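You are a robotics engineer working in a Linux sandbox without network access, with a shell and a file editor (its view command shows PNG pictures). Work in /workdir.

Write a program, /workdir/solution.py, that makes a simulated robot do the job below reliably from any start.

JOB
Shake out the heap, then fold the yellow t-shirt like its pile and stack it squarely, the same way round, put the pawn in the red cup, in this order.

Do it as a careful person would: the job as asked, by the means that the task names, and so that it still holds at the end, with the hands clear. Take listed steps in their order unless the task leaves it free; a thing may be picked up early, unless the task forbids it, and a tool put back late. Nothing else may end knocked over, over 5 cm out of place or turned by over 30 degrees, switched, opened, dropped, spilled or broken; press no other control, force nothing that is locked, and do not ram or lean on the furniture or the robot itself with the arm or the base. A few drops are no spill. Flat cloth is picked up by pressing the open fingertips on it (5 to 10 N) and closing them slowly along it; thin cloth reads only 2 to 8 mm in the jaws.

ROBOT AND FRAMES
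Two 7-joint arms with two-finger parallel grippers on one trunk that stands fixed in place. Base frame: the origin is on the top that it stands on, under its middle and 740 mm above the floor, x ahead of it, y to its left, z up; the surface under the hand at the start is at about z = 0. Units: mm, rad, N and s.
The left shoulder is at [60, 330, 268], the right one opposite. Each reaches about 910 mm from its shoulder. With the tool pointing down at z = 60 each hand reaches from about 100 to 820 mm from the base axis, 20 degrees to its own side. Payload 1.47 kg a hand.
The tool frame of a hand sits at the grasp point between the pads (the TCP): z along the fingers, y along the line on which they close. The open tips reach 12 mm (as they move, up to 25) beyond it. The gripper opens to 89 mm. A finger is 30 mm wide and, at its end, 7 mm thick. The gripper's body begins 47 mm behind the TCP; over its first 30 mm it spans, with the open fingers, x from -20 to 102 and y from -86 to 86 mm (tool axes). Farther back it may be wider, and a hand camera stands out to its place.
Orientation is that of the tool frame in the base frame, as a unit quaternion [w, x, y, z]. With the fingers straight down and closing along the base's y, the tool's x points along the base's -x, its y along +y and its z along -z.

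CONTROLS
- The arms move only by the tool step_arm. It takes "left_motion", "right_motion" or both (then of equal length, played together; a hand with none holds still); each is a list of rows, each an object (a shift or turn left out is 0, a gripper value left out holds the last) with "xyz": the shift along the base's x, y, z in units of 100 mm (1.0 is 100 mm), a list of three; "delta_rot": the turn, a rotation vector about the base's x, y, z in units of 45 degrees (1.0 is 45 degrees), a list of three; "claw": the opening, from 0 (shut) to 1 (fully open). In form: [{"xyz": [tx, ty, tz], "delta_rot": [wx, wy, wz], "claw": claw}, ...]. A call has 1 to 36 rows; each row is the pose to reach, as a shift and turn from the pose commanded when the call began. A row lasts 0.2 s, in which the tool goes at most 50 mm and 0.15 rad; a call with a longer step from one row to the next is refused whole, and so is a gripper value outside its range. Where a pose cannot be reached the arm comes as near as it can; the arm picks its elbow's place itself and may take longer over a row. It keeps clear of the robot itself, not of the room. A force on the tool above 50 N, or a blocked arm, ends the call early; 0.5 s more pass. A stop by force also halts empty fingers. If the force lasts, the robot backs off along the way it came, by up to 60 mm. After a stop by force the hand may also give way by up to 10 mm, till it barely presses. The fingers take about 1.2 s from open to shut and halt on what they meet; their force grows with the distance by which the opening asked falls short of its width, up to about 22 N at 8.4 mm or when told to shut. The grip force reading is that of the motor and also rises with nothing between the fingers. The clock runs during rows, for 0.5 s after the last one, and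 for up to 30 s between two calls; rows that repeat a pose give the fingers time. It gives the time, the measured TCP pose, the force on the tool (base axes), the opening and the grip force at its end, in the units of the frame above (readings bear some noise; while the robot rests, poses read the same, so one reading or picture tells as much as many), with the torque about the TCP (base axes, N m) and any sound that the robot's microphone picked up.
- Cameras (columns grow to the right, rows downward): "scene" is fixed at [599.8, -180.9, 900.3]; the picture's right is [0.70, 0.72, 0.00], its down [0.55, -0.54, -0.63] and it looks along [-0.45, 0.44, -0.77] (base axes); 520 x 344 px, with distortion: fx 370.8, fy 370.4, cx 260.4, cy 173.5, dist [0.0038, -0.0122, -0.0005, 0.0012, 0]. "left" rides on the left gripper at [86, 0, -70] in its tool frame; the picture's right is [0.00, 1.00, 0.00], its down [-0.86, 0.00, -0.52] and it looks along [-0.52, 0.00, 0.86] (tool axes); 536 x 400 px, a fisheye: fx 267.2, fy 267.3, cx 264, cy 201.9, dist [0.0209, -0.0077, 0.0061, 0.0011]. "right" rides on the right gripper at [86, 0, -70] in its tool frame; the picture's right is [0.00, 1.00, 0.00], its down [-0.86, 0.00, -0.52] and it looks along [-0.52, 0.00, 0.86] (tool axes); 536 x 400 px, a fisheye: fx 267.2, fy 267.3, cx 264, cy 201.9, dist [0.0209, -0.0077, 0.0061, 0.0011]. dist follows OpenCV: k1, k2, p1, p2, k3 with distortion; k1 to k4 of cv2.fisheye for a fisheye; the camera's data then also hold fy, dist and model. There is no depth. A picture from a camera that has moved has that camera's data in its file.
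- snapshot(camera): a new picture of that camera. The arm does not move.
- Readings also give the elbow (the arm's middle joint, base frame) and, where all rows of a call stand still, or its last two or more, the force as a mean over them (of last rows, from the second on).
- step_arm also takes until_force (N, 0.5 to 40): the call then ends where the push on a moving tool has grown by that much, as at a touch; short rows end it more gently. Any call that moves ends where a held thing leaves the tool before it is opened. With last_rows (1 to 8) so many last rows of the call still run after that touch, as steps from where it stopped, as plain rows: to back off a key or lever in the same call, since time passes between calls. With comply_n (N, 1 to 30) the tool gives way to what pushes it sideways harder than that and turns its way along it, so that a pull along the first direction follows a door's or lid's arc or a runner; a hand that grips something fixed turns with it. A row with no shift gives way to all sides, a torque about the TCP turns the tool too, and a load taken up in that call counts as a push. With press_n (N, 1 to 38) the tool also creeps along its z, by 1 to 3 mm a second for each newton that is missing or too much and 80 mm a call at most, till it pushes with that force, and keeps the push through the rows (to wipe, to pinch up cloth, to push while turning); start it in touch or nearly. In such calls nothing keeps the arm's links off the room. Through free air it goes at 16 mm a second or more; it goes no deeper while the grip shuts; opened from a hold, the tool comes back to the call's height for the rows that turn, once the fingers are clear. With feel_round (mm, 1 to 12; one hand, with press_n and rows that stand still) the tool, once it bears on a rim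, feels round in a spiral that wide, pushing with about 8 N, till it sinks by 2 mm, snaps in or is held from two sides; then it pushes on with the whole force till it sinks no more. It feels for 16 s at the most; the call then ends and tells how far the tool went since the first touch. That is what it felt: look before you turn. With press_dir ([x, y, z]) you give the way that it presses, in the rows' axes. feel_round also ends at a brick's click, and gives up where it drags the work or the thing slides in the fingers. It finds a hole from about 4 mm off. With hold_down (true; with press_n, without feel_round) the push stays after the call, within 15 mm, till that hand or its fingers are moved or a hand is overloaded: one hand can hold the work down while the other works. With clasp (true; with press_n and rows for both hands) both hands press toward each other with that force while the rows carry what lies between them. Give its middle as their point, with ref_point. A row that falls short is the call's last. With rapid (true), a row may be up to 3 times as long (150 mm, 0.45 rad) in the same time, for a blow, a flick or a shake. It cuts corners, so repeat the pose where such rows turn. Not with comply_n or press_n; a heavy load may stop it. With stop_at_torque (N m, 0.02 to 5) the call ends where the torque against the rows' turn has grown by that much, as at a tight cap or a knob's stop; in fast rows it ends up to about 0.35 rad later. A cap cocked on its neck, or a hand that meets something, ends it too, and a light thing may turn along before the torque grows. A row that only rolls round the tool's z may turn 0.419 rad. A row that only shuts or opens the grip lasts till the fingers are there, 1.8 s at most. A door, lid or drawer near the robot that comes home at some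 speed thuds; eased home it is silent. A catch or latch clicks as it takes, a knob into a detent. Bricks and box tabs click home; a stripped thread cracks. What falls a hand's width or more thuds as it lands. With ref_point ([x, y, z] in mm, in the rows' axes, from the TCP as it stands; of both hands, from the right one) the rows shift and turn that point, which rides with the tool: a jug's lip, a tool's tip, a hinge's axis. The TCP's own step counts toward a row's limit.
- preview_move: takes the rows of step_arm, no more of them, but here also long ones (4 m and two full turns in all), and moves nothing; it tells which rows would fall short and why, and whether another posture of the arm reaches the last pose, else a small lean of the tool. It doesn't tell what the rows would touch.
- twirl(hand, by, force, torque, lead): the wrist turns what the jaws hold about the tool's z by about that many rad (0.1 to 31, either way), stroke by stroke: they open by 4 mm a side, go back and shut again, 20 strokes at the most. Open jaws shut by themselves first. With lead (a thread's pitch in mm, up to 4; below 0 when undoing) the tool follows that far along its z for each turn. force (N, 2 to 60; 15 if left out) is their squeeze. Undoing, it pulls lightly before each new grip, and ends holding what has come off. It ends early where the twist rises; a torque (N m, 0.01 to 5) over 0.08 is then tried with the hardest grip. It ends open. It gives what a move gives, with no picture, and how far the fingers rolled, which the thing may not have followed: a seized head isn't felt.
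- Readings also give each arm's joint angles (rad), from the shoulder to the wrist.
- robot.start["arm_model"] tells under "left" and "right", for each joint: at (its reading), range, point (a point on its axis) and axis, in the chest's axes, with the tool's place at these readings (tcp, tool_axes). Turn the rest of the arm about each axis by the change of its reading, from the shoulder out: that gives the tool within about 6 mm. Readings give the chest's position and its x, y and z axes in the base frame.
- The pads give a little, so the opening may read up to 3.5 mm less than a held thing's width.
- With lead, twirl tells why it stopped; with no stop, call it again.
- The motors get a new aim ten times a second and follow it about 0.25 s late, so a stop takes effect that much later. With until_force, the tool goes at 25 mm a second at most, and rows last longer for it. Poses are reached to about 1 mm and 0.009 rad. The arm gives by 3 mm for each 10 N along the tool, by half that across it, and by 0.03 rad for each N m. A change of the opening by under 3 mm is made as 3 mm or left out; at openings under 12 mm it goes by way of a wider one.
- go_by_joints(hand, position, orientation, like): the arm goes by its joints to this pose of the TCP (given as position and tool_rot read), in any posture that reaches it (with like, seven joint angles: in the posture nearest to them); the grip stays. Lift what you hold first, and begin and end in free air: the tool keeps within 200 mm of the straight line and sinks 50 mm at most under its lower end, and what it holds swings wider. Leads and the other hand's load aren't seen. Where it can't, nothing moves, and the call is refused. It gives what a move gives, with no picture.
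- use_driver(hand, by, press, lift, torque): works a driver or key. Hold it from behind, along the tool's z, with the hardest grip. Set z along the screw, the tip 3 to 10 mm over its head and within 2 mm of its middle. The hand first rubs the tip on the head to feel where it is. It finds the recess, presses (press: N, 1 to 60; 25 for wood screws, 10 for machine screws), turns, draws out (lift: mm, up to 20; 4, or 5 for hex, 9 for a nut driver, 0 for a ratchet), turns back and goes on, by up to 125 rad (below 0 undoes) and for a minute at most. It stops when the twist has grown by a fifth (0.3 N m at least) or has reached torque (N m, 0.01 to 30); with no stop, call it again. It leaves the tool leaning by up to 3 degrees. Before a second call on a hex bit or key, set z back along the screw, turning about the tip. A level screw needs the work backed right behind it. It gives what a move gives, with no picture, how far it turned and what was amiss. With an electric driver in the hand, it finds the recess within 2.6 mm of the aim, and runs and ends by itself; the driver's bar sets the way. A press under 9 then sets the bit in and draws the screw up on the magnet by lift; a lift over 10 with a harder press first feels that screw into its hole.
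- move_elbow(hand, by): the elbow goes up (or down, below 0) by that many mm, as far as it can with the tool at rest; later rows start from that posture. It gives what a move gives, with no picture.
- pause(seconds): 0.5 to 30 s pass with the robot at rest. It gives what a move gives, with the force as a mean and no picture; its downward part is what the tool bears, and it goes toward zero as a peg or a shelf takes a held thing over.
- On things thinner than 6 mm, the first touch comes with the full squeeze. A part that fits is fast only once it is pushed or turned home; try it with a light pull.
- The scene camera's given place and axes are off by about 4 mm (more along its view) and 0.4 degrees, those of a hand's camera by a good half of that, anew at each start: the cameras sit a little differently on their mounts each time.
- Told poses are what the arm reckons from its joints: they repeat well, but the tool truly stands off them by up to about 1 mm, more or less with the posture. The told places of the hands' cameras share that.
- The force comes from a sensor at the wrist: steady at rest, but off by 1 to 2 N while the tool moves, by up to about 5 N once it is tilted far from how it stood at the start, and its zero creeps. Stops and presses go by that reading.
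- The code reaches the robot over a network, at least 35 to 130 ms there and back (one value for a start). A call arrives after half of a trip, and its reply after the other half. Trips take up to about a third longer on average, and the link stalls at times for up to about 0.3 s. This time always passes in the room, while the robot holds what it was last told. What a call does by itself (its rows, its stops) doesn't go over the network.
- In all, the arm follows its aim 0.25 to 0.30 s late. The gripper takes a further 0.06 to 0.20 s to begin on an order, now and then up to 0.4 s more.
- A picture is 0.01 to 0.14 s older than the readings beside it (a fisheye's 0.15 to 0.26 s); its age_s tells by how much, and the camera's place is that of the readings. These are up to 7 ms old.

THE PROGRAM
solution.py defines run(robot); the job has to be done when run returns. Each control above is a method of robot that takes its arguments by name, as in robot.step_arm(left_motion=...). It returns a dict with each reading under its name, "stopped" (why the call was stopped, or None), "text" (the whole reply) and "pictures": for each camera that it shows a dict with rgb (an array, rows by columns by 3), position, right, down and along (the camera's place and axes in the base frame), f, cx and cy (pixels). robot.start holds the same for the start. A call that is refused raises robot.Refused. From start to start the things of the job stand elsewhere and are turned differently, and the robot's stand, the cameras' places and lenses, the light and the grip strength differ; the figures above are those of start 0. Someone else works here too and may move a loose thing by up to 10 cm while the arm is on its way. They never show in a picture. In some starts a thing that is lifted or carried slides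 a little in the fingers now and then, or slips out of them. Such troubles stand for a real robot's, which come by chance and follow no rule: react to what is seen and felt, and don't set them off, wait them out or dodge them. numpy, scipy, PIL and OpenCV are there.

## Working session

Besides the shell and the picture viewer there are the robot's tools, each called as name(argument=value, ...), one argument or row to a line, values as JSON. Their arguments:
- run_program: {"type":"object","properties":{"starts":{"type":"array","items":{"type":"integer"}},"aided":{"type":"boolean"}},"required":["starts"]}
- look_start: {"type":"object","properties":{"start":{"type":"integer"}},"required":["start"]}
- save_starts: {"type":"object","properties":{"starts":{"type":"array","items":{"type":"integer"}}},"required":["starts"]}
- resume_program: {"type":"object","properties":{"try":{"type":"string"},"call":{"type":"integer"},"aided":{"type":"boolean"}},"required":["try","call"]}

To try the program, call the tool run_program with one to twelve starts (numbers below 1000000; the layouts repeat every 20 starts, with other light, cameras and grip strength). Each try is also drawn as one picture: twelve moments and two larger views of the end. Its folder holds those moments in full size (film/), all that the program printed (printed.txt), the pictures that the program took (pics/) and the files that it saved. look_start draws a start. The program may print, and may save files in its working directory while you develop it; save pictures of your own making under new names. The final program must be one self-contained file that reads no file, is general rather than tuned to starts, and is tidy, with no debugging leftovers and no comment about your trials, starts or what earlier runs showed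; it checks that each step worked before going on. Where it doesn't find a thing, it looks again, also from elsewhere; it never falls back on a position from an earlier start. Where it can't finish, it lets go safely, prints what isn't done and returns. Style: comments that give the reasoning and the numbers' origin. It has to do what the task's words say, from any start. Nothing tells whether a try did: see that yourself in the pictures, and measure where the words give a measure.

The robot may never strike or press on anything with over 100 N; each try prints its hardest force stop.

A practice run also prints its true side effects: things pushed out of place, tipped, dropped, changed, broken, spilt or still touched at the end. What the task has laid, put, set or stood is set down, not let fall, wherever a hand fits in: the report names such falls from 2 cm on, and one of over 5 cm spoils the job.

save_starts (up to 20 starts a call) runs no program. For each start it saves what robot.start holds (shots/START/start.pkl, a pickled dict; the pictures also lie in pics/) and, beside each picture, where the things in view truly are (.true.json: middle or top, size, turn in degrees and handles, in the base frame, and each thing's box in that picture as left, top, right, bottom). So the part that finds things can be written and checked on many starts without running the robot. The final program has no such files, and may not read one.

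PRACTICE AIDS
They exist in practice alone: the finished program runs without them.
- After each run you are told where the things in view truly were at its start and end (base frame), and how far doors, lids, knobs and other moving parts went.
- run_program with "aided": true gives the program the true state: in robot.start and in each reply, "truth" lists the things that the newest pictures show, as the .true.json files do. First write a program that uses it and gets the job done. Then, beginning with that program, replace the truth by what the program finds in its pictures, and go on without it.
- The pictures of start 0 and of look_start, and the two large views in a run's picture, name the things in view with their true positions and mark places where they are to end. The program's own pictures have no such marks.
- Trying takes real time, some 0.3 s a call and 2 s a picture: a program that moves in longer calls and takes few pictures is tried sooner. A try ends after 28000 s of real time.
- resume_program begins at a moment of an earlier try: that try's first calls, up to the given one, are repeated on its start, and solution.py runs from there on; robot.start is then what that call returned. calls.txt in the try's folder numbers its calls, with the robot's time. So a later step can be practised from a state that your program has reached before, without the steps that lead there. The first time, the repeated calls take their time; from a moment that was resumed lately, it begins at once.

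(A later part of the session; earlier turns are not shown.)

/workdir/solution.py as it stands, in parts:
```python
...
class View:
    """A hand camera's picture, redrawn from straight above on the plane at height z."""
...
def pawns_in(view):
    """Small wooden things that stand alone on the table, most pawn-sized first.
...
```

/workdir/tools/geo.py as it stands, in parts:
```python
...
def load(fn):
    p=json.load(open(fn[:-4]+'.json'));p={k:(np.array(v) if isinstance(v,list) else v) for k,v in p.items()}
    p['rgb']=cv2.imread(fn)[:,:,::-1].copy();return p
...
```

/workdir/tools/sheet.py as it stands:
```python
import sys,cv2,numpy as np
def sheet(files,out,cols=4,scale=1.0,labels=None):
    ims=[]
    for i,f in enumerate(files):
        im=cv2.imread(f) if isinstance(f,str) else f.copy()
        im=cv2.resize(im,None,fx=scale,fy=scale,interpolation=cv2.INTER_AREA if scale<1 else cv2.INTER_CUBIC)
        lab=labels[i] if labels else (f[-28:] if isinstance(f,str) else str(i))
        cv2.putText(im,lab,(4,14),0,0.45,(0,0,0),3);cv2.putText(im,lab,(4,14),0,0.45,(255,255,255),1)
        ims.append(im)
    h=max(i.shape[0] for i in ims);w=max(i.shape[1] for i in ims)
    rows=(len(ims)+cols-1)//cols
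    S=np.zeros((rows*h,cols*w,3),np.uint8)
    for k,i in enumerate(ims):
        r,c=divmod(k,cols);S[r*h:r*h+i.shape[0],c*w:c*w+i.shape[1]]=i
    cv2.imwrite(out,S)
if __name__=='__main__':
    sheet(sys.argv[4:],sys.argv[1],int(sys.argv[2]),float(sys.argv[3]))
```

View /workdir/runs/044_start132/film.png

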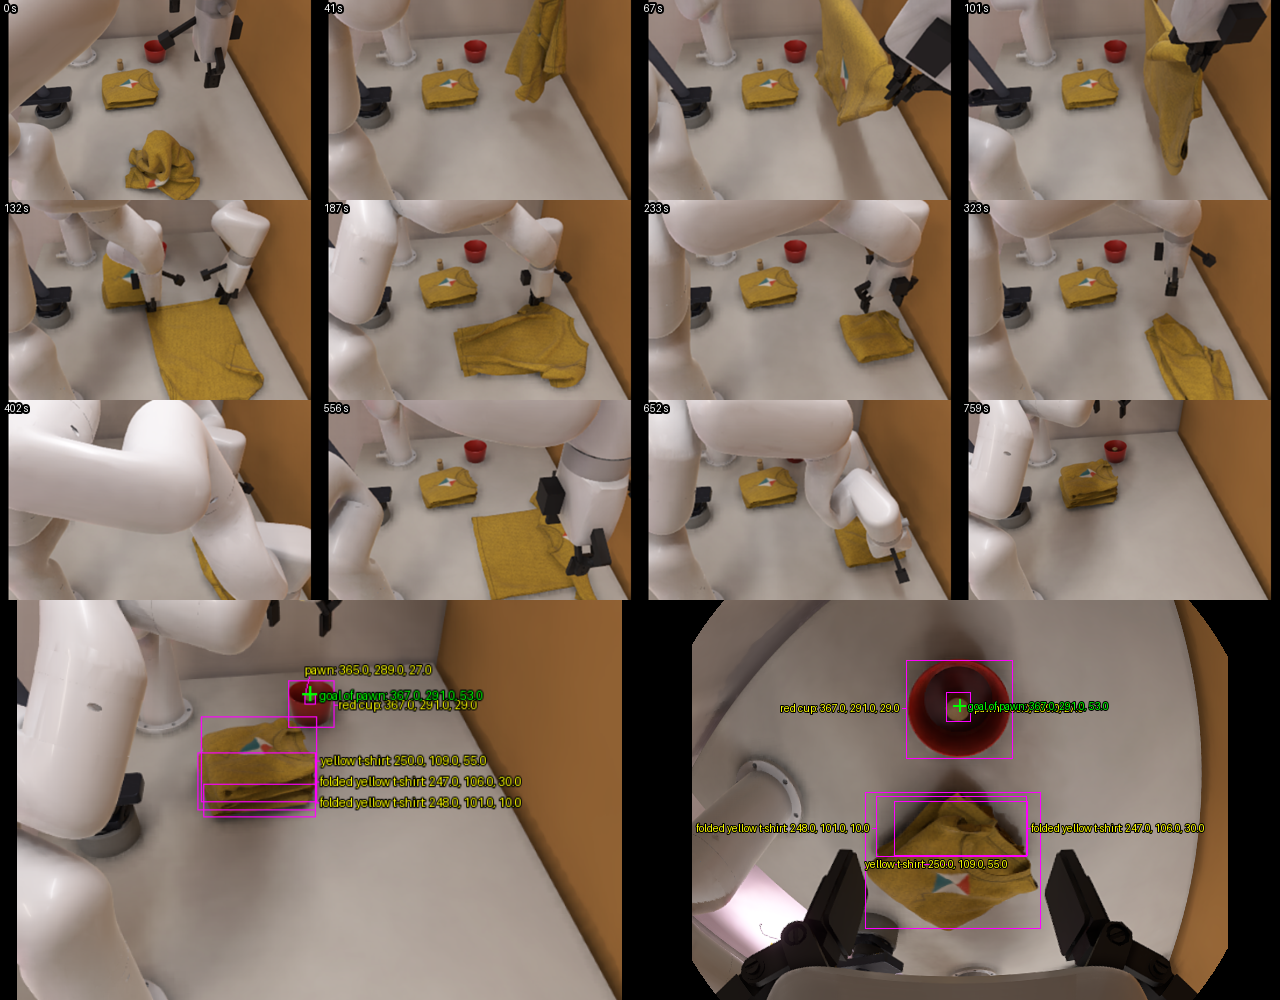

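```bash
cd /workdir && tail -36 runs/044_start138/calls.txt | tr '\n' ';'; python3 tools/sheet.py view/s.png 3 0.9 $(ls runs/044_start138/pics/*.png | tail -5); cat > tools/t_138.py <<'E'
import sys,glob,numpy as np;sys.path.insert(0,'/workdir/tools')
from geo import load
g={};exec(open('/workdir/solution.py').read(),g);globals().update({k:v for k,v in g.items() if not k.startswith('__')})
for f in sorted(glob.glob('/workdir/runs/044_start138/pics/*.png'))[-5:]:
    print(f[-14:],pawns_in(View(load(f),23)))
E
python3 tools/t_138.py
```

```text
128 247.2 s go_by_joints;129 247.6 s snapshot;130 250.6 s go_by_joints;131 252.6 s go_by_joints;132 252.9 s snapshot;133 255.7 s go_by_joints;134 258.4 s go_by_joints;135 258.4 s preview_move;136 261.0 s step_arm;137 264.6 s step_arm;138 266.1 s step_arm;139 268.3 s step_arm;140 271.1 s step_arm;141 272.3 s step_arm;142 274.3 s step_arm;143 275.9 s step_arm;144 278.6 s go_by_joints;145 280.5 s go_by_joints;146 280.9 s snapshot;147 283.8 s go_by_joints;148 286.8 s go_by_joints;149 286.8 s preview_move;150 289.6 s step_arm;151 292.6 s step_arm;152 294.3 s step_arm;153 297.0 s step_arm;154 298.2 s step_arm;155 298.6 s snapshot;156 300.1 s step_arm;157 304.1 s step_arm;158 305.4 s step_arm;159 307.2 s step_arm;160 308.8 s step_arm;161 309.9 s step_arm;162 310.3 s snapshot;163 311.5 s step_arm;/159_right.png [(array([200.18888889, 256.83333333]), None)]
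s/163_left.png [(array([197.13157895, 254.21052632]), None)]
s/179_left.png [(array([285.34513274, 259.55752212]), None)]
/189_right.png []
/197_right.png []
```

View /workdir/view/s.png

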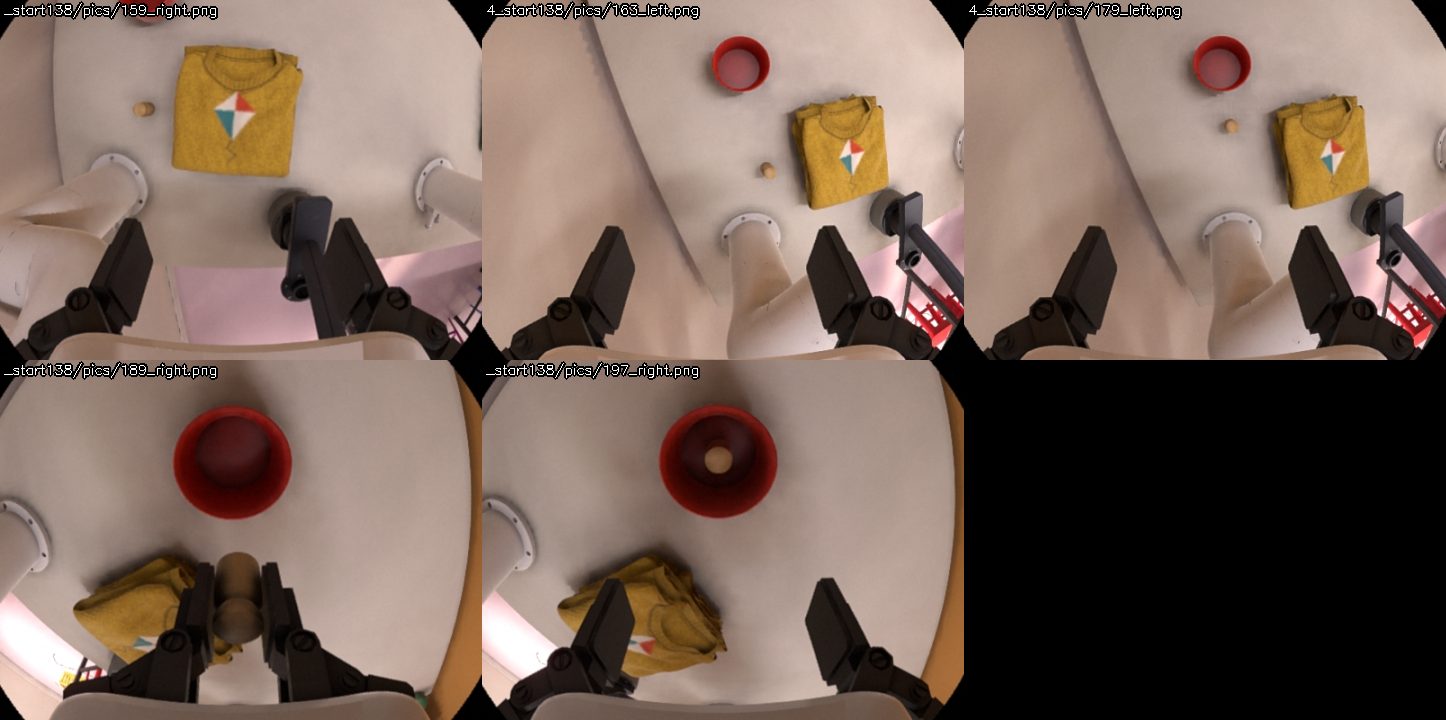

